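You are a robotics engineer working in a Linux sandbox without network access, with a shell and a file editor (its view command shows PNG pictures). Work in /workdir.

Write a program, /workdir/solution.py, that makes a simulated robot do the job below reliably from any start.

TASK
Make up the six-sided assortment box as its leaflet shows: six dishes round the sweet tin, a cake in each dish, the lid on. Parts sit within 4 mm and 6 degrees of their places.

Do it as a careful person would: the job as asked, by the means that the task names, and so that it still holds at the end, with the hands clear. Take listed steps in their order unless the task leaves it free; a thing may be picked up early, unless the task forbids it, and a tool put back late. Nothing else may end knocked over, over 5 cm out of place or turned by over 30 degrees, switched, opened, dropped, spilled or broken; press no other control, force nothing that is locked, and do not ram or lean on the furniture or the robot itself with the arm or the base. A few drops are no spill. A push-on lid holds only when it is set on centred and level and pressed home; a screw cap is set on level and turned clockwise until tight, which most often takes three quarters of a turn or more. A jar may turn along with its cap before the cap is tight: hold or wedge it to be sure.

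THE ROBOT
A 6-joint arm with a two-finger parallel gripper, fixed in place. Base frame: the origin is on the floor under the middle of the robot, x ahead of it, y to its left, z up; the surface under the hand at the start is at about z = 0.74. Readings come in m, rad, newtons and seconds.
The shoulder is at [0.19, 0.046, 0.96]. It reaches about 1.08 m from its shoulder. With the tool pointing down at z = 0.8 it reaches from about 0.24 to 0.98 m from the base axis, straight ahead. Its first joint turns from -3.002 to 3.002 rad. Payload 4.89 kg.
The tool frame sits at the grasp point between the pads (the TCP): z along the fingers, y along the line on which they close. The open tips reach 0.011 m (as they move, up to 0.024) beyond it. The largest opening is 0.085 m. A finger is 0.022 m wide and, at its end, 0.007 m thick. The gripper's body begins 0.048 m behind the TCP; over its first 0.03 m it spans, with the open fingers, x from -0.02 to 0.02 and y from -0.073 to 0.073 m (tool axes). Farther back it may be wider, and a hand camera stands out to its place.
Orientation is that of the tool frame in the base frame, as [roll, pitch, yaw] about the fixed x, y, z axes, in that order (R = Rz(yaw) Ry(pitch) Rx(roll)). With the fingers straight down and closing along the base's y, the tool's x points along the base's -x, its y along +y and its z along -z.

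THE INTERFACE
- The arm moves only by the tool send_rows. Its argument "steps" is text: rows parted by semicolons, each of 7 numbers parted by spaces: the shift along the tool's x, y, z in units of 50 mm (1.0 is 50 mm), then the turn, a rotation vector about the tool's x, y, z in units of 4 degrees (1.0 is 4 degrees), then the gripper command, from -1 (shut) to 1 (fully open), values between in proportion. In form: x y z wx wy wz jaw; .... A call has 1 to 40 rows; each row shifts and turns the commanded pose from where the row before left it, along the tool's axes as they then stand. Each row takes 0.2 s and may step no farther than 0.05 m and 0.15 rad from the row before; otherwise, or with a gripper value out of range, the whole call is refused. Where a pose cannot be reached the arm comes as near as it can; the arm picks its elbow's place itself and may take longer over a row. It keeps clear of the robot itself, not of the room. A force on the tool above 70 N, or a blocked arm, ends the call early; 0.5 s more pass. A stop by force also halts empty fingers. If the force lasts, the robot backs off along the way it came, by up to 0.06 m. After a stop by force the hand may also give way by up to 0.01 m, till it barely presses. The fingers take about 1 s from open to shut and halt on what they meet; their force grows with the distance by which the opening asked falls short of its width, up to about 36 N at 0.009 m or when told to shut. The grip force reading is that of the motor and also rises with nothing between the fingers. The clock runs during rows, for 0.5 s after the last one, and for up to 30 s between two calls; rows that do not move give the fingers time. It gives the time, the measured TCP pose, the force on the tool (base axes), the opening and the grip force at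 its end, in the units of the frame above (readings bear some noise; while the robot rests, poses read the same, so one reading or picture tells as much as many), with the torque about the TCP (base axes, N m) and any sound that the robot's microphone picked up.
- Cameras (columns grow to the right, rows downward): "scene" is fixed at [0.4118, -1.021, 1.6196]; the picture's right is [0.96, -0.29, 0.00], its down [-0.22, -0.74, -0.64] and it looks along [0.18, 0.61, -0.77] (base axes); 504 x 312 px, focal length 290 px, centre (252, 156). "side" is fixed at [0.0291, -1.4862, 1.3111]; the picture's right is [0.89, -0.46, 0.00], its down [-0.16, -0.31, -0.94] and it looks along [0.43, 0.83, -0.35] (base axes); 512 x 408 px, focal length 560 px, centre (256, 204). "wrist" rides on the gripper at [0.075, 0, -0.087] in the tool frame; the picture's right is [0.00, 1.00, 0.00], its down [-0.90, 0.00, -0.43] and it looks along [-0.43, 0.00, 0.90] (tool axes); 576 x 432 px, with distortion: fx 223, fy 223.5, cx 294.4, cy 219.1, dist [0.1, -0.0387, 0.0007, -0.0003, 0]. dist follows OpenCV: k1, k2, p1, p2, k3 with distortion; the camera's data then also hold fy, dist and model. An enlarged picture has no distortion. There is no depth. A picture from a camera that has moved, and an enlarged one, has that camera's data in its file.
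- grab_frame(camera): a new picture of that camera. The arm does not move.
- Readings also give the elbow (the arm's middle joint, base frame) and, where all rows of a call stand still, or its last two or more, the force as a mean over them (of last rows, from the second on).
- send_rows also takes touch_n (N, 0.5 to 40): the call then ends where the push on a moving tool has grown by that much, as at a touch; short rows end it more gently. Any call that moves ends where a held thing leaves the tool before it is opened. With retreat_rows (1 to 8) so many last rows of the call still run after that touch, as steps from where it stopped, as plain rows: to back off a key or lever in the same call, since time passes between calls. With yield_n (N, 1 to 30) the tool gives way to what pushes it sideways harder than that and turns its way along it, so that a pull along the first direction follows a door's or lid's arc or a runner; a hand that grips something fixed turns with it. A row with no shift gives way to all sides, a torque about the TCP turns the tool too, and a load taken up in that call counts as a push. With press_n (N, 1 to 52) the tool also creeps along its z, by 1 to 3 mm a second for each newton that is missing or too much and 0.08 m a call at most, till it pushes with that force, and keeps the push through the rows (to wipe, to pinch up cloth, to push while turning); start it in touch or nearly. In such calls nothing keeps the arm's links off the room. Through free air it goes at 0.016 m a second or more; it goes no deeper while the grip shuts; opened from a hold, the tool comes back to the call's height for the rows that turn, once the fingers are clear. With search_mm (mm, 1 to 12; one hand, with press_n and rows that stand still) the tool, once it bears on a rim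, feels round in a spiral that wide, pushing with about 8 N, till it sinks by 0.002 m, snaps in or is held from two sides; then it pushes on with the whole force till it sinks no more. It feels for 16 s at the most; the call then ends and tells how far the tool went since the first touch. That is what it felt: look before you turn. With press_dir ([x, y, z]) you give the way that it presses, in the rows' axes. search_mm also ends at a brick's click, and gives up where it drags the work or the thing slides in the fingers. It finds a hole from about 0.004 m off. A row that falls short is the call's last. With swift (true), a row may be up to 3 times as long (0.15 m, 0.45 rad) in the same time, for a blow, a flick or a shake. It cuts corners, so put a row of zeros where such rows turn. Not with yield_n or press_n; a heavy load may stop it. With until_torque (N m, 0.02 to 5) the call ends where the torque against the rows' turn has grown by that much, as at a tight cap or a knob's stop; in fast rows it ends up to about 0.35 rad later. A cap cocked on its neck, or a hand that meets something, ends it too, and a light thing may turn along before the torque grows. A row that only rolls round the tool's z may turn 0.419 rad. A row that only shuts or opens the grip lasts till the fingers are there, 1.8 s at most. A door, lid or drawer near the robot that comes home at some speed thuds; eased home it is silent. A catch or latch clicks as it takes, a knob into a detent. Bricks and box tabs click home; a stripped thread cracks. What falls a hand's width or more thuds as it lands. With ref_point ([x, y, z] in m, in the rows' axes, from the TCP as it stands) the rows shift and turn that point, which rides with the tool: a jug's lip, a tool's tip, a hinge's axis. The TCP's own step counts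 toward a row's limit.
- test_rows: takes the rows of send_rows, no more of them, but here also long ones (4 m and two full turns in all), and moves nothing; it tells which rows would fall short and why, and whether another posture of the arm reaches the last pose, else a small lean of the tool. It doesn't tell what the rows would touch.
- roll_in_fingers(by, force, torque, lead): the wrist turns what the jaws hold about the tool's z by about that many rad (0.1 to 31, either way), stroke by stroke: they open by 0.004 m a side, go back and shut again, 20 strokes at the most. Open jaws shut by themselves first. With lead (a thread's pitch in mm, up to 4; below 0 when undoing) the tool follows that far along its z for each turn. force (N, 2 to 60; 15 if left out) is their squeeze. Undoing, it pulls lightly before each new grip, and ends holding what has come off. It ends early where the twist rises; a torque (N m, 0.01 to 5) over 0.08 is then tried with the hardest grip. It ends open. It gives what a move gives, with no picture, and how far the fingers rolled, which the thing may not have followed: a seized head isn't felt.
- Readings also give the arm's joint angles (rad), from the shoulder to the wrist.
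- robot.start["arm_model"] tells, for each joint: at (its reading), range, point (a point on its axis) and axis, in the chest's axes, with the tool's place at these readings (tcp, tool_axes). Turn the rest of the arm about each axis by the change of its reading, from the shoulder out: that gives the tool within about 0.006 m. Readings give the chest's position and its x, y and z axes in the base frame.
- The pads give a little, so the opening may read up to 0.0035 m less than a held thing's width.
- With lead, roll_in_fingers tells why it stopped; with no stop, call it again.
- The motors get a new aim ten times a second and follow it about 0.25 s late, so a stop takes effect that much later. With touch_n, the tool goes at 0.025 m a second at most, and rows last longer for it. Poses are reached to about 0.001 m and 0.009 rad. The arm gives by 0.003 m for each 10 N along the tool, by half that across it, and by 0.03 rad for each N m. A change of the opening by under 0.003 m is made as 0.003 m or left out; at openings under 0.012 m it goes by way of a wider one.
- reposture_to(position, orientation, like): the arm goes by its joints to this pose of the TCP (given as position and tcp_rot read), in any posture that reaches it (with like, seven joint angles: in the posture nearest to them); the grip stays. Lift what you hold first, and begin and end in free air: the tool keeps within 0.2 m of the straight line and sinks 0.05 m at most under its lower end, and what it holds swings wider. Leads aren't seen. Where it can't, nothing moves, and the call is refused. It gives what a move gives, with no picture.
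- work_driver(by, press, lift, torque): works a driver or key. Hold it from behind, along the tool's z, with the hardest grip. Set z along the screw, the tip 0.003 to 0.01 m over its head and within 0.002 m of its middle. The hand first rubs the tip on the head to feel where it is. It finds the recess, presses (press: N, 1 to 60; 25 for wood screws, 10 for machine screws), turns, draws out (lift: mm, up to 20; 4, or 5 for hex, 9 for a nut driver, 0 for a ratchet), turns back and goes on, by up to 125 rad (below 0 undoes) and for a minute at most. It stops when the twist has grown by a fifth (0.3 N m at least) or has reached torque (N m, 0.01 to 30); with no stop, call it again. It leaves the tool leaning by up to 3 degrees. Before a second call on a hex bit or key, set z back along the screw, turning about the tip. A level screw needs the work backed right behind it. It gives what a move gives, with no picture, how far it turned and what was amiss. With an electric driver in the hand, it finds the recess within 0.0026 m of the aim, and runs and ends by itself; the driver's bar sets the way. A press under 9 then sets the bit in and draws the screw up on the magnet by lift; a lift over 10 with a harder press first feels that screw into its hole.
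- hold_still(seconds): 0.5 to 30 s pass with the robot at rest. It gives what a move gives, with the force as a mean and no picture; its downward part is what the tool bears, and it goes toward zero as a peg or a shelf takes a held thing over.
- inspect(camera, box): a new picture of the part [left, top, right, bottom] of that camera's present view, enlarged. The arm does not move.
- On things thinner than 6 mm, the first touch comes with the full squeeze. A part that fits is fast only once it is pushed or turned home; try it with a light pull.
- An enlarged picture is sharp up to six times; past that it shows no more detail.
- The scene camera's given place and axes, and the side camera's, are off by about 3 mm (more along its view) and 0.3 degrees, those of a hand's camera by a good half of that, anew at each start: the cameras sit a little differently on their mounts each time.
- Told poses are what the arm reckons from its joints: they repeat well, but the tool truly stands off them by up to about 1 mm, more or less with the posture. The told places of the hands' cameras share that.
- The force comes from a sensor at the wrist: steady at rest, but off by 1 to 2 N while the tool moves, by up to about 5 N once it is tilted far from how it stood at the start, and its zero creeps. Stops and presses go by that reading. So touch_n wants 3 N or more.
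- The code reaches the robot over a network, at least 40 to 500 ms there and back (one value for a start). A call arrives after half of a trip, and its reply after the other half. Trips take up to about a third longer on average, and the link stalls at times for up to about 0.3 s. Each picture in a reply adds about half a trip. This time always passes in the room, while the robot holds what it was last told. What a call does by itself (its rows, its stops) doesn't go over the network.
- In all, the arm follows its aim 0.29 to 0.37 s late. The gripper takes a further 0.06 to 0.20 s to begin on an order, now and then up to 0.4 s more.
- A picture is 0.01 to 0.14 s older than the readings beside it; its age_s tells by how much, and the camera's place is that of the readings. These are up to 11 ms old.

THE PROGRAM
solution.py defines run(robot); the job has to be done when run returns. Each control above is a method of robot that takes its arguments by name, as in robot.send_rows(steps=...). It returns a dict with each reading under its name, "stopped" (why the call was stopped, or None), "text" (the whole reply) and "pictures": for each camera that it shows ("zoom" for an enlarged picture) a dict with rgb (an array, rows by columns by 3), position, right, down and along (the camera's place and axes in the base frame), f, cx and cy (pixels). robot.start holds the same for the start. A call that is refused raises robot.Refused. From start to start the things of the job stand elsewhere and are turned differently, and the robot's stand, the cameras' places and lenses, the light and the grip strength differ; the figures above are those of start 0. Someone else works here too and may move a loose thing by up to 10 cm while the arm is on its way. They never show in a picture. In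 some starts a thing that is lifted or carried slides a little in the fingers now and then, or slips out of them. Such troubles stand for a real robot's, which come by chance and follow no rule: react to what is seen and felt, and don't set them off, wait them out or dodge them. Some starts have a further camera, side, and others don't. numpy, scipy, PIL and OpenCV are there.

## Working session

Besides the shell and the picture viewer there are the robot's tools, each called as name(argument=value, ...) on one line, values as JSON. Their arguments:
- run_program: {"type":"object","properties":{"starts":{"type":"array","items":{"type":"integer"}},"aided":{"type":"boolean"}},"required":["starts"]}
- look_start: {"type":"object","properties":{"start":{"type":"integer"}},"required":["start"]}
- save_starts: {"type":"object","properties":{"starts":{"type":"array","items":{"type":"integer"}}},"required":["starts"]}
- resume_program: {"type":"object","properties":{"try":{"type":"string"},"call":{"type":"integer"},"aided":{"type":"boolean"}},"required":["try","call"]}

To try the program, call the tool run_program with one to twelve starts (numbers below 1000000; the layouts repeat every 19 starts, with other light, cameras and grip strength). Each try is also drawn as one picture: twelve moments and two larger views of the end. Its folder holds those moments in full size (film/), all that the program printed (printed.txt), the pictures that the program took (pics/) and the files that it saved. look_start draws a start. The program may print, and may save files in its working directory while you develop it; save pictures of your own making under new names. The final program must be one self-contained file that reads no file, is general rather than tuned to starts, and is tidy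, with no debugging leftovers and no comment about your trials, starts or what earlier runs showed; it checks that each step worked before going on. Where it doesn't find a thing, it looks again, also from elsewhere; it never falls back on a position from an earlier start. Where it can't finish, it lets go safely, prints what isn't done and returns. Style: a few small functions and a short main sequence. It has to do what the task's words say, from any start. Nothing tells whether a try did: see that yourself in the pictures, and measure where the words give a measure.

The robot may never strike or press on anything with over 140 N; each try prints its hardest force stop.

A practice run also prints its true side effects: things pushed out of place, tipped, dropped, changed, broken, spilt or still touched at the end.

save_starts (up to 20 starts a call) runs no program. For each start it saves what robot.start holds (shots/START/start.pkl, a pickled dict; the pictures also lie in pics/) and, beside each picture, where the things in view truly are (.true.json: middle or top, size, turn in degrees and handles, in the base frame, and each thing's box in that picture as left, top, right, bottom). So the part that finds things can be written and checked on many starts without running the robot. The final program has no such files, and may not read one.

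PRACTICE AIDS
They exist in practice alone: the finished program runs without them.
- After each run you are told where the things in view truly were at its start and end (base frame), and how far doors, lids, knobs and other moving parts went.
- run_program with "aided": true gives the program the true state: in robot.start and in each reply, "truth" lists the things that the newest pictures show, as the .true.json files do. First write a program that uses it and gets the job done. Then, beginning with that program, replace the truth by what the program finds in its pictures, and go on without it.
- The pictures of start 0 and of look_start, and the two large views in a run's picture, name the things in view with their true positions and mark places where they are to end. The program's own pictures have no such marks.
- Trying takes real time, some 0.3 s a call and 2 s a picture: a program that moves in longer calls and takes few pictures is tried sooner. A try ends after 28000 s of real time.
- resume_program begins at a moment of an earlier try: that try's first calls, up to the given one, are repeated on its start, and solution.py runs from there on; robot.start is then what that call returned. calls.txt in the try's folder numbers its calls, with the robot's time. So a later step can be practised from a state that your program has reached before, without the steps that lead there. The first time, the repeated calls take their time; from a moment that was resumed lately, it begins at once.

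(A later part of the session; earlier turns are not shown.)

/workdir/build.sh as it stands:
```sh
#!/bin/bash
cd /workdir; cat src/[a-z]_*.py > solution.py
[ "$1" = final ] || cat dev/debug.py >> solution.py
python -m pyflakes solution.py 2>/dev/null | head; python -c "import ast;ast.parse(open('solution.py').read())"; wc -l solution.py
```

```bash
cd /workdir && cat src/e_steps.py dev/debug.py
```

```text
# ---------------------------------------------------------------- picking and placing

# Height of the fingertips over the part's foot; openings to come down with, to hold with and to let go with.
Grip = namedtuple('Grip', 'tips wide shut loose')
GRIPS = {'dish': Grip(0.0065, 0.026, 0.0, 0.015), 'tin': Grip(0.027, 0.080, 0.053, 0.070),
         'lid': Grip(0.055, 0.055, 0.018, 0.042), **{cake: Grip(0.018, 0.060, 0.037, 0.051) for cake in CAKES}}
CARRY = 0.045           # a carried part's height over the table
TOUCH = 4.0             # newtons
PAD = 0.006             # from a fingertip to the middle of what it holds
LEANS = (0, 0.12, -0.12, 0.24, -0.24, 0.36, -0.36, 0.48, -0.48, 0.6, -0.6, 0.72, -0.72, -0.84)


def alike(goal):
    """All the ways round in which a part looks the same."""
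    return [goal.nudged([0, 0, 0, 0, 0, yaw]) for yaw in np.arange(0, 6.28, goal.shape.period or math.pi / 6)]


def holds(thing, any_wall):
    """Poses for taking the part, each with a cost. A dish goes into the box by its short wall."""
    grip = GRIPS[thing.kind]
    spots = [(np.zeros(3), heading - thing.yaw, 0.0, 0.0) for heading in TURNS]
    if thing.kind == 'dish':
        spots = []
        for wall, normal in enumerate(side_normals(WEDGE)):
            middle = (WEDGE[wall] + WEDGE[wall - 3]) / 2 - normal * (WALL / 2 + 0.0008)
            for along, side in itertools.product([0] if wall == 2 else any_wall * [-0.02, 0, 0.02], (-1, 1)):
                spots.append((middle + along * np.cross(UP, normal), math.atan2(normal[1], normal[0]) + side * math.pi / 2,
                              side * FLARE, 30 * abs(along)))
    for (point, heading, roll, cost), lean in itertools.product(spots, LEANS):
        pad = Pose(point + UP * (grip.tips + PAD + 0.011 * abs(math.sin(lean))), heading, lean, roll)
        yield Pose.of(thing.place(pad.p + pad.R[:, 2] * (PAD - tip_reach(grip.shut))), thing.R @ pad.R), cost


def pose_for(held, goal):
    """The pose of the hand that brings the held part to the goal."""
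    R = goal.R @ held.R.T
    return Pose.of(goal.p - R @ held.p, R)


def plan(bench, thing, goals, any_wall=False):
    """The best hold on the part, with the one of the goals to take it to. None if nothing works."""
    grip, obstacles = GRIPS[thing.kind], bench.obstacles()

    def awkwardness(pose, gap):
        if not (pose.reachable(0.006) and pose.shifted(UP * 0.06).reachable()):
            return math.inf
        room = obstacles.clearance(pose, hand_spheres(gap))
        return 6 * abs(pose.lean) + 12 * abs(pose.roll) + 400 * max(0, 0.008 - room) if room > 0.0005 else math.inf

    best, least = None, math.inf
    takes = [(cost + awkwardness(take, grip.wide) + 0.15 * abs(take.heading - bench.arm.pose.heading), take)
             for take, cost in holds(thing, any_wall)]
    for first, take in sorted(takes, key=lambda entry: entry[0]):
        held = thing.seen_from(take)
        for goal in goals if first < least else []:
            put = pose_for(held, goal)
            cost = first + awkwardness(put, grip.loose) + 0.3 * abs(put.heading - take.heading)
            if cost < least:
                best, least = (take, goal), cost
    return best


def see_held(bench, also=()):
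    """Checks that the part is still in the fingers and notes how it sits there. Returns the view,
    and whether the part was seen well."""
    arm = bench.arm
    thing, share = bench.held.carried(arm), 1.0
    if not arm.holds_something():
        raise Trouble(f'the {thing.kind} is not in the fingers')
    view = bench.view(np.concatenate([thing.body(0.012), *also]))
    pads = Thing('pads', arm.p + arm.R[:, 2] * (tip_reach(arm.gap) - PAD), arm.R)
    if thing.kind == 'dish':
        dish, share = fit(view, thing, (3, 0.5, 1.5, 15, 50, 10), (0.006, 0.003, 0.0015, 0.001), pads)
        thing = dish if share > 0.45 else thing
    elif thing.kind == 'tin':
        tin, share = fit(view, thing, (2, 1, 1, 10, 20, 0), pivot=pads)
        thing = tin if share > 0.45 else thing
    elif thing.kind == 'lid':
        knob, fitting = fit(view, thing._replace(kind='knob'), (1.5, 0.5, 1, 0, 0, 0), pivot=pads)
        thing = knob._replace(kind='lid') if fitting > 0.6 else thing
        lid, fitting = fit(view, thing, (0, 0, 0, 5, 15, 20), (0.003, 0.001), pads)
        thing = lid if fitting > 0.4 else thing
    bench.held = thing.seen_from(arm)
    if thing.kind != 'lid':
        view.hide(thing.body(0.002))
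    return view, share > 0.45


def pick_up(bench, thing, take):
    arm, grip = bench.arm, GRIPS[thing.kind]
    target = thing._replace(kind='knob') if thing.kind == 'lid' else thing
    arm.gap = grip.wide
    bench.travel(take.shifted(thing.R[:, 2] * (target.shape.top - grip.tips + 0.014)))
    spread = (1.5, 1.5, 1.5, 15, 15, 10) if thing.kind == 'dish' else (0.6, 0.6, 3, 0, 0, 0)
    seen, share = fit(bench.view(target.body(0.015)), target, spread)
    if share < 0.45:
        raise Trouble(f'the {thing.kind} no longer lies where it was')
    seen = seen._replace(kind=thing.kind)
    take = pose_for(thing.seen_from(take), seen)
    if arm.follow([take], 0.005, touch_n=TOUCH) and arm.p[2] > take.p[2] + 0.002:
        raise Trouble(f'the fingers met something on the way to the {thing.kind}')
    arm.grip(grip.shut)
    bench.forget(thing)
    bench.held, bench.origin = seen.seen_from(arm), seen
    arm.move([take.shifted(UP * 0.006), take.shifted(UP * max(0.03, TABLE + CARRY - seen.p[2]))], 0.015)
    see_held(bench)


def let_go(bench):
    """Opens the fingers and lifts them clear. Returns the part where it was left."""
    arm = bench.arm
    thing, bench.held = bench.held.carried(arm), None
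    bench.note(thing)
    arm.grip(GRIPS[thing.kind].loose)
    arm.move([arm.pose.shifted(UP * 0.045).within_reach()], 0.015)
    return thing


def lower(bench, goal, slack=0.002):
    """Lowers the held part to the goal, feeling for a touch. Tells whether it got there."""
    pose = pose_for(bench.held, goal)
    bench.arm.follow([pose], 0.003, touch_n=TOUCH)
    return bench.arm.p[2] - pose.p[2] < slack


def set_aside(bench, thing):
    """Moves a part to a free place on the table that is in easy reach."""
    bench.survey()
    bench.note(thing)
    table, size = bench.table, thing.shape.size
    free = table.bare & (outside(table.outline, table.grid) < 0)
    for other in [bench.base, *bench.loose]:
        free &= outside(other.outline, table.grid) > 0
    room = cv2.distanceTransform(np.uint8(free), cv2.DIST_L2, 5) * table.CELL
    reach = np.linalg.norm((table.grid - SHOULDER)[..., :2], axis=-1)
    cost = (np.linalg.norm(table.grid - thing.p, axis=-1) + 9 * np.maximum(0, size + 0.04 - room)
            + 9 * np.maximum(0, abs(reach - 0.63) - 0.15) + 99 * (room < size + 0.01))
    x, y, _ = table.grid[np.unravel_index(cost.argmin(), cost.shape)]
    way = plan(bench, thing, [Thing.upright(thing.kind, [x, y, TABLE], yaw) for yaw in thing.yaw + TURNS[::2]], True)
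    if not way or cost.min() > 99:
        raise Trouble(f'the {thing.kind} cannot be moved aside')
    take, goal = way
    pick_up(bench, thing, take)
    bench.travel(pose_for(bench.held, goal).shifted(UP * 0.03))
    see_held(bench)
    lower(bench, goal)
    let_go(bench)


def roomiest(bench, goal):
    """The dish shifted to where it passes the base's wall and its neighbours with most room."""
    shifts = level_grid((0, 0), 0.003, 0.00025, 0).reshape(-1, 1, 3)
    corners = goal.outline + shifts
    room = -outside(bench.base.place(regular(6, 0.109)), corners).max(1)
    for other in bench.in_box():
        normals = side_normals(other.outline)
        room = np.minimum(room, (corners @ normals.T - (normals * other.outline).sum(1)).min(1).max(1))
    best = (room - 0.05 * np.linalg.norm(shifts[:, 0], axis=1)).argmax()
    return goal._replace(p=goal.p + shifts[best, 0])


def seat(bench, place, step):
    """Brings the held part over its place in the box, and down into it."""
    arm = bench.arm
    for _ in range(4):
        bench.travel(pose_for(bench.held, place.carried(bench.base)).shifted(UP * 0.03))
        view, seen = see_held(bench, [bench.base.body(0.005)])
        base, share = fit(view, bench.base, (1.5, 1.5, 0, 0, 0, 12))
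        if share < 0.4 or not seen:
            raise Trouble('the base is not where it was' if seen else f'the {place.kind} hangs askew in the fingers')
        bench.base = base
        goal = place.carried(base)
        entry = roomiest(bench, goal).nudged([0, 0, 0.0005, 0, 0, 0]) if goal.kind == 'dish' else goal
        arm.move([pose_for(bench.held, entry).shifted(UP * 0.028)])
        if lower(bench, entry, 0.005):
            if goal.kind == 'dish':
                lower(bench, goal.nudged([0.0008, -0.001 * (0 < step < 5), -0.0005, 0, 0, 0]))
            if goal.kind == 'lid':
                arm.send([arm.pose] * 10, press_n=12, press_dir=list(-arm.R[2]))
            return let_go(bench)
        arm.move([arm.pose.shifted(UP * 0.008)])
    raise Trouble(f'the {place.kind} does not go down into its place')


def free_hand(bench):
    """Sets down what the fingers still hold, where it came from if they can get there, and lifts them."""
    arm = bench.arm
    if bench.held:
        arm.grip(arm.gap)
        thing = bench.held.carried(arm)
        goal = Thing.upright(thing.kind, [*thing.p[:2], bench.ground(thing.kind, thing.p)], thing.yaw)
        with contextlib.suppress(Trouble):
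            if arm.holds_something():
                bench.travel(pose_for(bench.held, bench.origin).shifted(UP * 0.03))
                goal = bench.origin
        if arm.holds_something():
            lower(bench, goal)
            arm.grip(GRIPS[thing.kind].loose)
        bench.held = None
        bench.note(goal)
    arm.follow([arm.pose.shifted(UP * 0.05).within_reach()], 0.02)


# ---------------------------------------------------------------- the job

def move_in(bench, step):
    """One go at a step: checks that the part is already in its place, or clears the way, or packs it."""
    thing = bench.find(PLACES[step].carried(bench.base))
    place = PLACES[step].carried(bench.base)
    lids = [lid for lid in bench.of_kind('lid') if thing.kind != 'lid'
            and (outside(lid.outline, thing.p) < 0 or apart(lid.p, bench.base.p) < 0.22)]
    if thing.kind != 'lid' and matches(thing, place):
        bench.forget(thing)
        bench.packed[step] = thing.seen_from(bench.base)
    elif lids:
        set_aside(bench, bench.find(lids[0]))
    elif way := plan(bench, thing, alike(place)):
        pick_up(bench, thing, way[0])
        thing = seat(bench, way[1].seen_from(bench.base), step)
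        bench.forget(thing)
        bench.packed[step] = thing.seen_from(bench.base)
        bench.review(step)
    else:
        set_aside(bench, thing)


def fill(bench, step):
    """Gets one part into its place, whatever slips or is moved on the way."""
    upset = False
    for _ in range(12):
        try:
            if upset:
                free_hand(bench)
                bench.review()
            upset = False
            move_in(bench, step)
            if step in bench.packed:
                return
        except Trouble as trouble:
            print(f'Part {step + 1}: {trouble}.')
            upset = True
    raise Trouble(f'the {PLACES[step].kind} could not be put in its place')


def run(robot):
    bench = Bench(robot)
    try:
        bench.find_base()
        bench.survey()
        leaflet = max(bench.table.tall, key=lambda entry: entry[1])[0]
        bench.base = min(alike(bench.base), key=lambda base: apart(leaflet.mean(0), base.place([0.1, 0, 0])))
        for _ in range(2 * len(PLACES)):
            missing = [step for step in range(len(PLACES)) if step not in bench.packed]
            if not missing:
                return
            fill(bench, missing[0])
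        raise Trouble('parts keep leaving their places')
    except Trouble as trouble:
        free_hand(bench)
        print(f'Not done: {trouble}. Still to pack:',
              ', '.join(place.kind for step, place in enumerate(PLACES) if step not in bench.packed))


# ================= DEBUG (dev only)
import os, sys, traceback, pickle, time
np.set_printoptions(precision=1, suppress=True, linewidth=200)
_LOG = open('log.txt', 'w'); _N = [0]; _Q = [None]; DROP = {} #DROP
_B = [None]
def _log(*a): print('%6.1f' % (_B[0].arm.now['t'] if _B[0] else 0), *a, file=_LOG, flush=True)
def _t(th): return 'None' if th is None else '%s(%.1f %.1f z%.1f y%.1f t%.1f)' % (th.kind, *(th.p - [0, 0, TABLE]) * 1e3, math.degrees(th.yaw), math.degrees(th.tilt))
def _p(p): return '[%.0f %.0f z%.1f h%.2f l%.2f r%.2f]' % (*(p.p - [0, 0, TABLE]) * 1e3, *p[1:])
_init = Bench.__init__
def _i(self, robot): _init(self, robot); _B[0] = self
Bench.__init__ = _i
_view = Bench.view
def _v(self, points=None):
    v = _view(self, points); _N[0] += 1; v.n = _N[0]; v.im = np.uint8(v.rgb).copy()
    pickle.dump(dict(pic=dict(rgb=np.uint8(v.rgb), position=v.told, right=v.told_axes[:, 0], down=v.told_axes[:, 1], along=v.told_axes[:, 2], f=v.f, cx=v.middle[0] + .5, cy=v.middle[1] + .5),
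                     tone=self.tone, mount=self.mount, p=self.arm.p, R=self.arm.R, gap=self.arm.now['finger_gap'], fingers=self.arm.fingers(), held=self.held and tuple(self.held), base=self.base and tuple(self.base),
                     truth=self.arm.now.get('truth'), who=sys._getframe(1).f_code.co_name), open('v%03d.pkl' % v.n, 'wb'))
    return v
Bench.view = _v
_fit = fit
def fit(view, guess, spread, *a, **k):
    th, q = _fit(view, guess, spread, *a, **k)
    if _Q[0] is not None: _Q[0].append(q); return th, q
    d = th.seen_from(guess)
    _log('  fit#%d' % view.n, sys._getframe(1).f_code.co_name, _t(th), 'q%.2f' % q, 'd', d.p * 1e3, np.degrees(Rotation.from_matrix(d.R).as_rotvec()))
    cv2.polylines(view.im, [np.int32(view.pixels(th.place(th.shape.outline + UP * th.shape.face)).clip(-9999, 9999) * 16)], True, (0, 0, 255), 1, cv2.LINE_AA, 4)
    for p in trace(view, th, 0.001).pixel: cv2.circle(view.im, tuple(np.int32(p)), 1, (0, 255, 255), -1)
    cv2.imwrite('d%03d.jpg' % view.n, np.uint8(view.im * (0.7 + 0.3 * view.clear[..., None]))[..., ::-1])
    return th, q
_rp = read_pattern
def read_pattern(view, cake):
    th = _rp(view, cake); return th
_send = Arm.send
def _s(self, poses, **o):
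    r = _send(self, poses, **o); g = poses[-1]
    _log('   send', len(poses), _p(g), 'gap %.0f/%.1f F%.1f' % (self.gap * 1e3, self.now['finger_gap'] * 1e3, self.now['finger_force']), 'err', (self.p - g.p) * 1e3, Rotation.from_matrix(self.R @ g.R.T).as_rotvec() * 1e3, 'f', np.array(self.now['ft_force']), o or '', 'STOP ' + r if r else '', self.now.get('sound') or self.now.get('sounds') or '')
    if r or o.get('press_n') or 'sound' in self.now['text'] or 'hear' in self.now['text']: _log('   text', ' | '.join(l for l in self.now['text'].split('\n') if not l.startswith(('position', 'tcp_rot', 'joint', 'elbow', 'chest', 't:', 'finger'))))
    return r
Arm.send = _s
def _wrap(name, owner=None):
    f = getattr(owner, name) if owner else globals()[name]
    def show(x): return _t(x) if isinstance(x, Thing) else _p(x) if isinstance(x, Pose) else '(' + ', '.join(show(y) for y in x) + ')' if isinstance(x, tuple) else str(x) if isinstance(x, (int, float, str, bool, np.bool_)) or x is None else '.'
    def g(*a, **k):
        _log('>', name, *(show(x) for x in a[1:])); t0 = time.process_time()
        try: r = f(*a, **k)
        except Trouble as e: _log('!', name, e); raise
        if r is not None or name in ('plan', 'examine'): _log('<', name, show(r), 'cpu %.1f' % (time.process_time() - t0))
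        if name == 'survey': _log('  loose', ' '.join(_t(x) for x in a[0].loose), 'tall', [(np.round(o.mean(0)[:2], 2).tolist(), h) for o, h in a[0].table.tall])
        return r
    setattr(owner, name, g) if owner else globals().__setitem__(name, g)
for _n in ('plan', 'pick_up', 'set_aside', 'seat', 'check', 'fill', 'let_go', 'lower', 'roomiest', 'free_hand', 'put_down'):
    if _n in globals(): _wrap(_n)
for _n in ('survey', 'examine', 'find_base', 'review'): _wrap(_n, Bench)
_settle = settle
def settle(view, guess, ground):
    _Q[0] = []
    th = _settle(view, guess, ground); qs = _Q[0]; _Q[0] = None
    _log('  settle#%d' % view.n, sys._getframe(1).f_code.co_name, _t(guess), '->', _t(th), ' '.join('%.2f' % q for q in qs))
    if th:
        cv2.polylines(view.im, [np.int32(view.pixels(th.place(th.shape.outline + UP * th.shape.face)).clip(-9999, 9999) * 16)], True, (0, 0, 255), 1, cv2.LINE_AA, 4)
    cv2.imwrite('d%03d.jpg' % view.n, np.uint8(view.im * (0.7 + 0.3 * view.clear[..., None]))[..., ::-1])
    return th
# forced drops, to practise the recovery
_follow = Arm.follow; _dropped = {}
def _f(self, goals, step=0.047, **o):
    b = _B[0]; names = [sys._getframe(k).f_code.co_name for k in (1, 2, 3)]
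    if DROP and b.held and names[1] == 'travel' and names[2] in ('seat', 'set_aside') and len(goals) > 6:
        key = (len(b.packed), b.held.kind); rng = np.random.default_rng(int(abs(self.p[0]) * 1e7))
        kind = 'cake' if b.held.kind in CAKES else b.held.kind
        if key not in _dropped and rng.random() < DROP.get(kind, 0):
            _dropped[key] = 1
            k = int(len(goals) * (rng.uniform(0.6, 1) if rng.random() < 0.8 else rng.uniform(0.1, 0.6)))
            poses = [self.pose]
            for goal in goals: poses += between(poses[-1], goal, step)
            k = min(k + len(poses) - len(goals) - 1, 36); poses = (poses[1:] + poses[-1:] * 3)[:k + 2]; rows = []
            for i, pose in enumerate(poses):
                p, R = self.aim; gap = self.gap + (0.028 if i >= k - 1 else 0)
                rows.append([*R.T @ (pose.p - p) / 0.05, *Rotation.from_matrix(R.T @ pose.R).as_rotvec(degrees=True) / 4, min(1, 2 * gap / WIDE - 1)])
                self.aim, self.pose = (pose.p, pose.R), pose
            self.take(self.robot.send_rows(steps='; '.join(' '.join(f'{v:.5f}' for v in row) for row in rows)), anew=True)
            _log('DROP', _t(b.held.carried(self)))
            return 'forced drop'
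        _dropped.setdefault(key, 0)
    return _follow(self, goals, step, **o)
Arm.follow = _f
_run = run
def run(robot):
    try: _run(robot)
    except Exception: _log(traceback.format_exc()); raise
    finally: print('t', _B[0].arm.now['t'], 'views', _N[0], 'packed', len(_B[0].packed))
```

```bash
cd /workdir && ./build.sh && python - <<'E'
import ast,builtins
src=open('solution.py').read()
t=ast.parse(src)
names=set(dir(builtins))
for n in ast.walk(t):
    if isinstance(n,(ast.FunctionDef,ast.ClassDef)): names.add(n.name)
    if isinstance(n,ast.Name) and isinstance(n.ctx,ast.Store): names.add(n.id)
    if isinstance(n,ast.arg): names.add(n.arg)
    if isinstance(n,ast.alias): names.add((n.asname or n.name).split('.')[0])
    if isinstance(n,ast.ExceptHandler) and n.name: names.add(n.name)
print({n.id for n in ast.walk(t) if isinstance(n,ast.Name) and n.id not in names})
E
```

```text
1227 solution.py
set()
```

run_program(starts=[20,23,24,25,26])

```text
start 20: the program ran to its end; ended at 606 s after 334 calls; force stops 0; side effects: none; picture: runs/018_start20/film.png
truly, at the start (base frame, m): assortment box base middle [0.763, 0.089, 0.752], turned -93.0 degrees; wedge dish middle [0.531, 0.35, 0.749], turned -59.0 degrees; wedge dish middle [0.545, 0.501, 0.749], turned 90.0 degrees; wedge dish middle [0.716, 0.319, 0.749], turned 103.0 degrees; wedge dish middle [0.689, 0.478, 0.749], turned -112.0 degrees; wedge dish middle [0.834, 0.323, 0.749], turned -91.0 degrees; wedge dish middle [0.928, 0.479, 0.749], turned 118.0 degrees; lotus cake middle [0.462, 0.142, 0.755], turned -150.0 degrees; mung bean cake middle [0.485, -0.144, 0.755], turned 123.0 degrees; taro cake middle [0.576, -0.241, 0.761], turned -174.0 degrees; lotus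 cake middle [0.482, -0.009, 0.755], turned -22.0 degrees; mung bean cake middle [0.587, 0.163, 0.755], turned 31.0 degrees; taro cake middle [0.547, -0.307, 0.76], turned 100.0 degrees; round sweet tin middle [0.783, -0.224, 0.762], turned -93.0 degrees; assortment box lid middle [0.78, -0.185, 0.778], turned -60.0 degrees; cake board middle [0.582, -0.11, 0.743], turned -90.0 degrees
truly, at the end (base frame, m): assortment box base middle [0.764, 0.089, 0.752], turned -94.0 degrees; wedge dish middle [0.733, 0.152, 0.754], turned 26.0 degrees; wedge dish middle [0.725, 0.031, 0.754], turned 146.0 degrees; wedge dish middle [0.834, 0.085, 0.754], turned -94.0 degrees; wedge dish middle [0.694, 0.094, 0.754], turned 86.0 degrees; wedge dish middle [0.802, 0.148, 0.754], turned -34.0 degrees; wedge dish middle [0.739, 0.38, 0.749], turned 119.0 degrees; lotus cake middle [0.462, 0.142, 0.755], turned -150.0 degrees; mung bean cake middle [0.485, -0.144, 0.755], turned 123.0 degrees; taro cake middle [0.576, -0.241, 0.761], turned -174.0 degrees; lotus cake middle [0.482, -0.009, 0.755], turned -22.0 degrees; mung bean cake middle [0.587, 0.163, 0.755], turned 31.0 degrees; taro cake middle [0.547, -0.307, 0.76], turned 100.0 degrees; round sweet tin middle [0.783, -0.224, 0.762], turned -93.0 degrees; assortment box lid middle [0.78, -0.185, 0.778], turned -60.0 degrees; cake board middle [0.582, -0.11, 0.743], turned -90.0 degrees
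Part 3: the dish no longer lies where it was.
Part 6: the dish no longer lies where it was.
Part 6: the dish no longer lies where it was.
Part 6: the dish no longer lies where it was.
Part 6: the dish no longer lies where it was.
Part 6: the dish no longer lies where it was.
Part 6: the camera cannot get over the place.
Part 6: the dish no longer lies where it was.
Part 6: the dish no longer lies where it was.
Part 6: the dish no longer lies where it was.
Part 6: the dish is not in the fingers.
Part 6: the dish no longer lies where it was.
Not done: the dish could not be put in its place. Still to pack: dish, dish, tin, lotus, mung, taro, lotus, mung, taro, lid
t 605.8 views 127 packed 4

start 23: the program ran to its end; ended at 1002 s after 524 calls; force stops 0; side effects: none; picture: runs/018_start23/film.png
truly, at the start (base frame, m): assortment box base middle [0.819, -0.053, 0.752], turned -88.0 degrees; wedge dish middle [0.61, 0.175, 0.749], turned -116.0 degrees; wedge dish middle [0.648, 0.328, 0.749], turned 89.0 degrees; wedge dish middle [0.784, 0.189, 0.749], turned -92.0 degrees; wedge dish middle [0.766, 0.346, 0.749], turned 111.0 degrees; wedge dish middle [0.901, 0.181, 0.749], turned 101.0 degrees; wedge dish middle [0.915, 0.336, 0.749], turned -3.0 degrees; lotus cake middle [0.588, -0.317, 0.758], turned 86.0 degrees; mung bean cake middle [0.592, -0.377, 0.759], turned -90.0 degrees; taro cake middle [0.607, -0.173, 0.761], turned -2.0 degrees; lotus cake middle [0.54, -0.203, 0.755], turned 115.0 degrees; mung bean cake middle [0.544, 0.034, 0.755], turned -130.0 degrees; taro cake middle [0.479, -0.37, 0.755], turned 155.0 degrees; round sweet tin middle [0.85, -0.383, 0.762], turned -81.0 degrees; assortment box lid middle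 [0.83, -0.335, 0.778], turned -60.0 degrees; cake board middle [0.632, -0.26, 0.743], turned -90.0 degrees
truly, at the end (base frame, m): assortment box base middle [0.672, 0.16, 0.752], turned -85.0 degrees; wedge dish middle [0.633, 0.218, 0.754], turned 35.0 degrees; wedge dish middle [0.642, 0.097, 0.754], turned 155.0 degrees; wedge dish middle [0.742, 0.164, 0.754], turned -86.0 degrees; wedge dish middle [0.491, 0.319, 0.749], turned 34.0 degrees; wedge dish middle [0.642, 0.323, 0.749], turned 95.0 degrees; wedge dish middle [0.915, 0.336, 0.749], turned -3.0 degrees; lotus cake middle [0.586, -0.317, 0.758], turned 87.0 degrees; mung bean cake middle [0.591, -0.377, 0.759], turned -90.0 degrees; taro cake middle [0.604, -0.173, 0.761], turned -1.0 degrees; lotus cake middle [0.54, -0.203, 0.755], turned 115.0 degrees; mung bean cake middle [0.544, 0.034, 0.755], turned -130.0 degrees; taro cake middle [0.479, -0.37, 0.755], turned 155.0 degrees; round sweet tin middle [0.85, -0.383, 0.762], turned -81.0 degrees; assortment box lid middle [0.83, -0.335, 0.778], turned -60.0 degrees; flat sweet carton middle [0.79, 0.52, 0.785], turned 0.0 degrees
Part 3: the move was stopped: stopped in row 8: the held thing left the tool; the commanded pose is now the measured one.
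Part 5: the dish is not in the fingers.
Part 5: the dish no longer lies where it was.
Part 5: the dish no longer lies where it was.
Part 5: the dish is not in the fingers.
Part 5: the base is not where it was.
Part 3: the dish no longer lies where it was.
Part 3: the dish no longer lies where it was.
Part 2: the dish no longer lies where it was.
Part 2: the dish is not in the fingers.
Part 2: the dish is not in the fingers.
Part 2: the dish is not in the fingers.
Part 2: the dish is not in the fingers.
Part 2: the dish is not in the fingers.
Part 2: the dish is not in the fingers.
Part 2: the dish is not in the fingers.
Part 2: the dish is not in the fingers.
Part 2: the dish is not in the fingers.
Part 2: the dish is not in the fingers.
Part 2: the dish is not in the fingers.
Not done: the dish could not be put in its place. Still to pack: dish, dish, dish, tin, lotus, mung, taro, lotus, mung, taro, lid
t 1001.7 views 168 packed 3

start 24: the program ran to its end; ended at 282 s after 183 calls; force stops 0; side effects: none; picture: runs/018_start24/film.png
truly, at the start (base frame, m): assortment box base middle [0.752, 0.093, 0.752], turned -88.0 degrees; wedge dish middle [0.472, 0.282, 0.749], turned -90.0 degrees; wedge dish middle [0.559, 0.481, 0.749], turned 30.0 degrees; wedge dish middle [0.691, 0.318, 0.749], turned 107.0 degrees; wedge dish middle [0.718, 0.502, 0.749], turned -77.0 degrees; wedge dish middle [0.827, 0.339, 0.749], turned 74.0 degrees; wedge dish middle [0.987, 0.433, 0.749], turned -136.0 degrees; lotus cake middle [0.504, 0.112, 0.755], turned 172.0 degrees; mung bean cake middle [0.582, -0.224, 0.761], turned -90.0 degrees; taro cake middle [0.496, -0.077, 0.755], turned -126.0 degrees; lotus cake middle [0.504, -0.17,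 0.755], turned -111.0 degrees; mung bean cake middle [0.494, 0.001, 0.755], turned -49.0 degrees; taro cake middle [0.504, -0.258, 0.755], turned 114.0 degrees; round sweet tin middle [0.428, -0.216, 0.762], turned 95.0 degrees; assortment box lid middle [0.78, -0.185, 0.778], turned -60.0 degrees; cake board middle [0.582, -0.11, 0.743], turned -90.0 degrees
truly, at the end (base frame, m): assortment box base middle [0.752, 0.093, 0.752], turned -88.0 degrees; wedge dish middle [0.472, 0.282, 0.749], turned -90.0 degrees; wedge dish middle [0.559, 0.481, 0.749], turned 30.0 degrees; wedge dish middle [0.822, 0.096, 0.754], turned -88.0 degrees; wedge dish middle [0.718, 0.502, 0.749], turned -77.0 degrees; wedge dish middle [0.675, 0.349, 0.749], turned 74.0 degrees; wedge dish middle [0.987, 0.433, 0.749], turned -136.0 degrees; lotus cake middle [0.504, 0.112, 0.755], turned 172.0 degrees; mung bean cake middle [0.582, -0.224, 0.761], turned -90.0 degrees; taro cake middle [0.496, -0.077, 0.755], turned -126.0 degrees; lotus cake middle [0.504, -0.17, 0.755], turned -111.0 degrees; mung bean cake middle [0.494, 0.001, 0.755], turned -49.0 degrees; taro cake middle [0.504, -0.258, 0.755], turned 114.0 degrees; round sweet tin middle [0.428, -0.216, 0.762], turned 95.0 degrees; assortment box lid middle [0.78, -0.185, 0.778], turned -60.0 degrees; flat sweet carton middle [0.74, 0.67, 0.785], turned 0.0 degrees
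Part 1: the dish is not in the fingers.
Part 2: the dish no longer lies where it was.
Part 2: the dish no longer lies where it was.
Part 2: the dish no longer lies where it was.
Part 2: the dish no longer lies where it was.
Part 2: the dish no longer lies where it was.
Part 2: the dish no longer lies where it was.
Part 2: the dish no longer lies where it was.
Part 2: the dish no longer lies where it was.
Part 2: the dish no longer lies where it was.
Part 2: the camera cannot get over the place.
Part 2: the dish no longer lies where it was.
Not done: the dish could not be put in its place. Still to pack: dish, dish, dish, dish, dish, tin, lotus, mung, taro, lotus, mung, taro, lid
t 282.1 views 72 packed 1

start 25: the program ran to its end; ended at 220 s after 113 calls; force stops 0; side effects: none; picture: runs/018_start25/film.png
truly, at the start (base frame, m): assortment box base middle [0.768, -0.329, 0.752], turned -87.0 degrees; wedge dish middle [0.455, -0.205, 0.749], turned -179.0 degrees; wedge dish middle [0.614, 0.078, 0.749], turned 96.0 degrees; wedge dish middle [0.708, -0.085, 0.749], turned -172.0 degrees; wedge dish middle [0.74, 0.049, 0.749], turned -87.0 degrees; wedge dish middle [0.398, -0.074, 0.749], turned -82.0 degrees; wedge dish middle [1.017, -0.003, 0.749], turned -103.0 degrees; lotus cake middle [0.587, -0.364, 0.761], turned -98.0 degrees; mung bean cake middle [0.54, -0.463, 0.759], turned 75.0 degrees; taro cake middle [0.491, -0.318, 0.755], turned -124.0 degrees; lotus cake middle [0.483, -0.75, 0.755], turned 176.0 degrees; mung bean cake middle [0.479, -0.393, 0.755], turned -71.0 degrees; taro cake middle [0.451, -0.647, 0.755], turned 104.0 degrees; round sweet tin middle [0.71, -0.749, 0.762], turned -56.0 degrees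; assortment box lid middle [0.78, -0.585, 0.778], turned -60.0 degrees; flat sweet carton middle [0.74, 0.27, 0.785], turned 0.0 degrees
truly, at the end (base frame, m): assortment box base middle [0.768, -0.329, 0.752], turned -87.0 degrees; wedge dish middle [0.455, -0.205, 0.749], turned -179.0 degrees; wedge dish middle [0.614, 0.078, 0.749], turned 96.0 degrees; wedge dish middle [0.707, -0.086, 0.749], turned -172.0 degrees; wedge dish middle [0.74, 0.049, 0.749], turned -87.0 degrees; wedge dish middle [0.398, -0.074, 0.749], turned -82.0 degrees; wedge dish middle [1.017, -0.003, 0.749], turned -103.0 degrees; lotus cake middle [0.587, -0.364, 0.761], turned -98.0 degrees; mung bean cake middle [0.54, -0.463, 0.759], turned 75.0 degrees; taro cake middle [0.491, -0.318, 0.755], turned -124.0 degrees; lotus cake middle [0.483, -0.75, 0.755], turned 176.0 degrees; mung bean cake middle [0.479, -0.393, 0.755], turned -71.0 degrees; taro cake middle [0.451, -0.647, 0.755], turned 104.0 degrees; round sweet tin middle [0.71, -0.749, 0.762], turned -56.0 degrees; assortment box lid middle [0.78, -0.585, 0.778], turned -60.0 degrees; assortment box leaflet middle [1.014, -0.3, 0.873], turned -90.0 degrees
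Part 1: the dish no longer lies where it was.
Part 1: the dish no longer lies where it was.
Part 1: the dish no longer lies where it was.
Part 1: the dish no longer lies where it was.
Part 1: the dish no longer lies where it was.
Part 1: the dish no longer lies where it was.
Part 1: the dish no longer lies where it was.
Part 1: the dish no longer lies where it was.
Part 1: the dish no longer lies where it was.
Part 1: the dish no longer lies where it was.
Part 1: the fingers met something on the way to the dish.
Part 1: the fingers met something on the way to the dish.
Not done: the dish could not be put in its place. Still to pack: dish, dish, dish, dish, dish, dish, tin, lotus, mung, taro, lotus, mung, taro, lid
t 219.7 views 48 packed 0

start 26: the program ran to its end; ended at 429 s after 243 calls; force stops 0; side effects: none; picture: runs/018_start26/film.png
truly, at the start (base frame, m): assortment box base middle [0.691, 0.38, 0.752], turned -48.0 degrees; wedge dish middle [0.345, 0.393, 0.749], turned -11.0 degrees; wedge dish middle [0.247, 0.514, 0.749], turned -111.0 degrees; wedge dish middle [0.465, 0.499, 0.749], turned 127.0 degrees; wedge dish middle [0.365, 0.663, 0.749], turned -54.0 degrees; wedge dish middle [0.575, 0.614, 0.749], turned -46.0 degrees; wedge dish middle [0.58, 0.83, 0.749], turned -42.0 degrees; lotus cake middle [0.492, 0.341, 0.755], turned -146.0 degrees; mung bean cake middle [0.614, 0.075, 0.755], turned 118.0 degrees; taro cake middle [0.441, 0.217, 0.755], turned -163.0 degrees; lotus cake middle [0.728, 0.095, 0.761], turned -45.0 degrees; mung bean cake middle [0.603, 0.225, 0.761], turned -140.0 degrees; taro cake middle [0.801, -0.114, 0.755], turned -161.0 degrees; round sweet tin middle [0.722, -0.063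, 0.762], turned -159.0 degrees; assortment box lid middle [0.895, 0.208, 0.778], turned -15.0 degrees; flat sweet carton middle [0.262, 0.785, 0.785], turned 45.0 degrees
truly, at the end (base frame, m): assortment box base middle [0.692, 0.382, 0.752], turned -48.0 degrees; wedge dish middle [0.345, 0.393, 0.749], turned -11.0 degrees; wedge dish middle [0.247, 0.514, 0.749], turned -111.0 degrees; wedge dish middle [0.677, 0.446, 0.754], turned 13.0 degrees; wedge dish middle [0.365, 0.663, 0.749], turned -54.0 degrees; wedge dish middle [0.744, 0.427, 0.754], turned -48.0 degrees; wedge dish middle [0.58, 0.83, 0.749], turned -42.0 degrees; lotus cake middle [0.492, 0.341, 0.755], turned -146.0 degrees; mung bean cake middle [0.614, 0.075, 0.755], turned 118.0 degrees; taro cake middle [0.441, 0.217, 0.755], turned -163.0 degrees; lotus cake middle [0.728, 0.095, 0.761], turned -45.0 degrees; mung bean cake middle [0.603, 0.225, 0.761], turned -140.0 degrees; taro cake middle [0.801, -0.114, 0.755], turned -161.0 degrees; round sweet tin middle [0.722, -0.063, 0.762], turned -159.0 degrees; assortment box lid middle [0.895, 0.208, 0.778], turned -15.0 degrees; assortment box leaflet middle [0.858, 0.575, 0.873], turned -45.0 degrees
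Part 2: the dish no longer lies where it was.
Part 2: the dish is not in the fingers.
Part 2: the fingers met something on the way to the dish.
Part 2: the dish no longer lies where it was.
Part 3: the dish no longer lies where it was.
Part 3: the dish no longer lies where it was.
Part 3: the dish no longer lies where it was.
Part 3: the dish no longer lies where it was.
Part 3: the dish no longer lies where it was.
Part 3: the dish no longer lies where it was.
Part 3: the dish no longer lies where it was.
Part 3: the dish no longer lies where it was.
Part 3: the dish no longer lies where it was.
Part 3: the dish no longer lies where it was.
Part 3: the move was stopped: stopped in row 4: the held thing left the tool; the commanded pose is now the measured one.
Part 3: the dish is not in the fingers.
Not done: the dish could not be put in its place. Still to pack: dish, dish, dish, dish, dish, tin, lotus, mung, taro, lotus, mung, taro, lid
t 428.7 views 92 packed 1
```

```bash
cd /workdir && cat dev/l.sh; head -90 runs/018_start25/log.txt | grep -v send | cut -c1-220 | tail -45
```

```text
#!/bin/bash
# l.sh run 'from' 'to' [all]
f=$(ls -d /workdir/runs/$1 | tail -1)/log.txt
sed -n "/$2/,/$3/p" $f | if [ -z "$4" ]; then grep -vE "^ *[0-9.]+ +(text|send [0-9]+ .*\] +$)|cpu 0.[01]$|> (lower|roomiest|let_go|check|plan)" ; else grep -v " text "; fi | sed 's/  */ /g; s/the commanded pose is now the measured one//; s/{.touch_n.: 4.0}/T/' | cut -c1-${W:-170}
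  59.3 > plan dish(705.9 -92.7 z10.3 y38.2 t0.6) .
  59.3 < plan ([676 -116 z41.4 h-0.90 l0.00 r0.11], dish(838.5 -325.7 z5.0 y2.6 t0.0)) cpu 0.0
  59.3 > pick_up dish(705.9 -92.7 z10.3 y38.2 t0.6) [676 -116 z41.4 h-0.90 l0.00 r0.11]
  64.5   fit#15 pick_up dish(706.6 -93.0 z10.6 y38.2 t0.6) q0.03 d [ 0.4 -0.7  0.3] [ 0.2  0.  -0.1]
  64.5 ! pick_up the dish no longer lies where it was
  64.5 > free_hand
  66.8 > review
  70.2   fit#16 refind_base base(768.4 -328.5 z0.0 y2.6 t0.0) q1.00 d [-0.1  0.4  0. ] [0. 0. 0.]
  70.2 < review . cpu 0.1
  70.2 > examine dish(705.9 -92.7 z10.3 y38.2 t0.6)
  73.7   settle#17 locate dish(707.9 -84.7 z0.0 y-80.0 t0.0) -> dish(708.3 -85.3 z0.0 y-81.8 t0.0) 1.00 1.00
  73.7   settle#17 locate dish(761.9 13.3 z0.0 y100.0 t0.0) -> None 0.13 0.14
  73.7   settle#17 locate dish(707.4 -85.2 z10.0 y-80.0 t0.0) -> dish(708.3 -85.3 z0.0 y-81.8 t0.0) 1.00 1.00
  73.7   settle#17 locate dish(710.4 -103.2 z10.0 y45.0 t0.0) -> dish(706.3 -92.8 z10.7 y38.2 t0.9) 0.14 0.63
  73.7   settle#17 locate dish(725.4 -82.2 z10.0 y150.0 t0.0) -> None 0.14 0.16
  73.7   settle#17 locate dish(690.9 -92.7 z10.0 y50.0 t0.0) -> None 0.09 0.32
  73.7   settle#17 locate dish(740.4 -16.2 z10.0 y-145.0 t0.0) -> None 0.22 0.20
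  73.7   settle#17 locate dish(750.9 -38.7 z10.0 y-135.0 t0.0) -> None 0.06 0.30
  73.7 < examine dish(706.3 -92.8 z10.7 y38.2 t0.9) cpu 1.0
  73.7 > plan dish(706.3 -92.8 z10.7 y38.2 t0.9) .
  73.7 < plan ([676 -116 z41.9 h-0.90 l0.01 r0.11], dish(838.3 -325.3 z5.0 y2.6 t0.0)) cpu 0.0
  73.7 > pick_up dish(706.3 -92.8 z10.7 y38.2 t0.9) [676 -116 z41.9 h-0.90 l0.01 r0.11]
  78.3   fit#18 pick_up dish(706.6 -92.9 z10.9 y38.2 t0.9) q0.04 d [ 0.1 -0.2  0.1] [ 0.1  0.  -0. ]
  78.3 ! pick_up the dish no longer lies where it was
  78.3 > free_hand
  80.5 > review
  83.8   fit#19 refind_base base(768.5 -328.8 z0.0 y2.6 t0.0) q1.00 d [ 0.1 -0.3  0. ] [0. 0. 0.]
  83.8 < review . cpu 0.1
  83.8 > examine dish(706.3 -92.8 z10.7 y38.2 t0.9)
  87.3   settle#20 locate dish(708.3 -84.8 z0.0 y-80.0 t0.0) -> dish(708.2 -85.4 z0.0 y-81.8 t0.0) 1.00 1.00
  87.3   settle#20 locate dish(776.3 11.2 z0.0 y110.0 t0.0) -> None 0.06 0.22
  87.3   settle#20 locate dish(706.3 -85.3 z10.0 y-80.0 t0.0) -> dish(708.2 -85.4 z0.0 y-81.8 t0.0) 1.00 1.00
  87.3   settle#20 locate dish(709.3 -103.3 z10.0 y45.0 t0.0) -> dish(706.2 -93.0 z10.9 y38.2 t0.8) 0.13 0.64
  87.3   settle#20 locate dish(724.3 -82.3 z10.0 y150.0 t0.0) -> None 0.14 0.49
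  87.3   settle#20 locate dish(739.3 -17.8 z10.0 y-145.0 t0.0) -> None 0.10 0.24
  87.3   settle#20 locate dish(749.8 -37.3 z10.0 y-135.0 t0.0) -> None 0.10 0.26
  87.3   settle#20 locate dish(716.8 -154.3 z10.0 y95.0 t0.0) -> None 0.19 0.42
  87.3 < examine dish(706.2 -93.0 z10.9 y38.2 t0.8) cpu 1.1
  87.3 > plan dish(706.2 -93.0 z10.9 y38.2 t0.8) .
  87.3 < plan ([677 -116 z42.2 h-0.90 l0.00 r0.11], dish(838.4 -325.6 z5.0 y2.6 t0.0)) cpu 0.0
  87.3 > pick_up dish(706.2 -93.0 z10.9 y38.2 t0.8) [677 -116 z42.2 h-0.90 l0.00 r0.11]
  91.7   fit#21 pick_up dish(706.5 -93.1 z11.0 y38.2 t0.9) q0.03 d [ 0.1 -0.2  0.1] [ 0.1  0.  -0. ]
  91.7 ! pick_up the dish no longer lies where it was
  91.7 > free_hand
  94.0 > review
```

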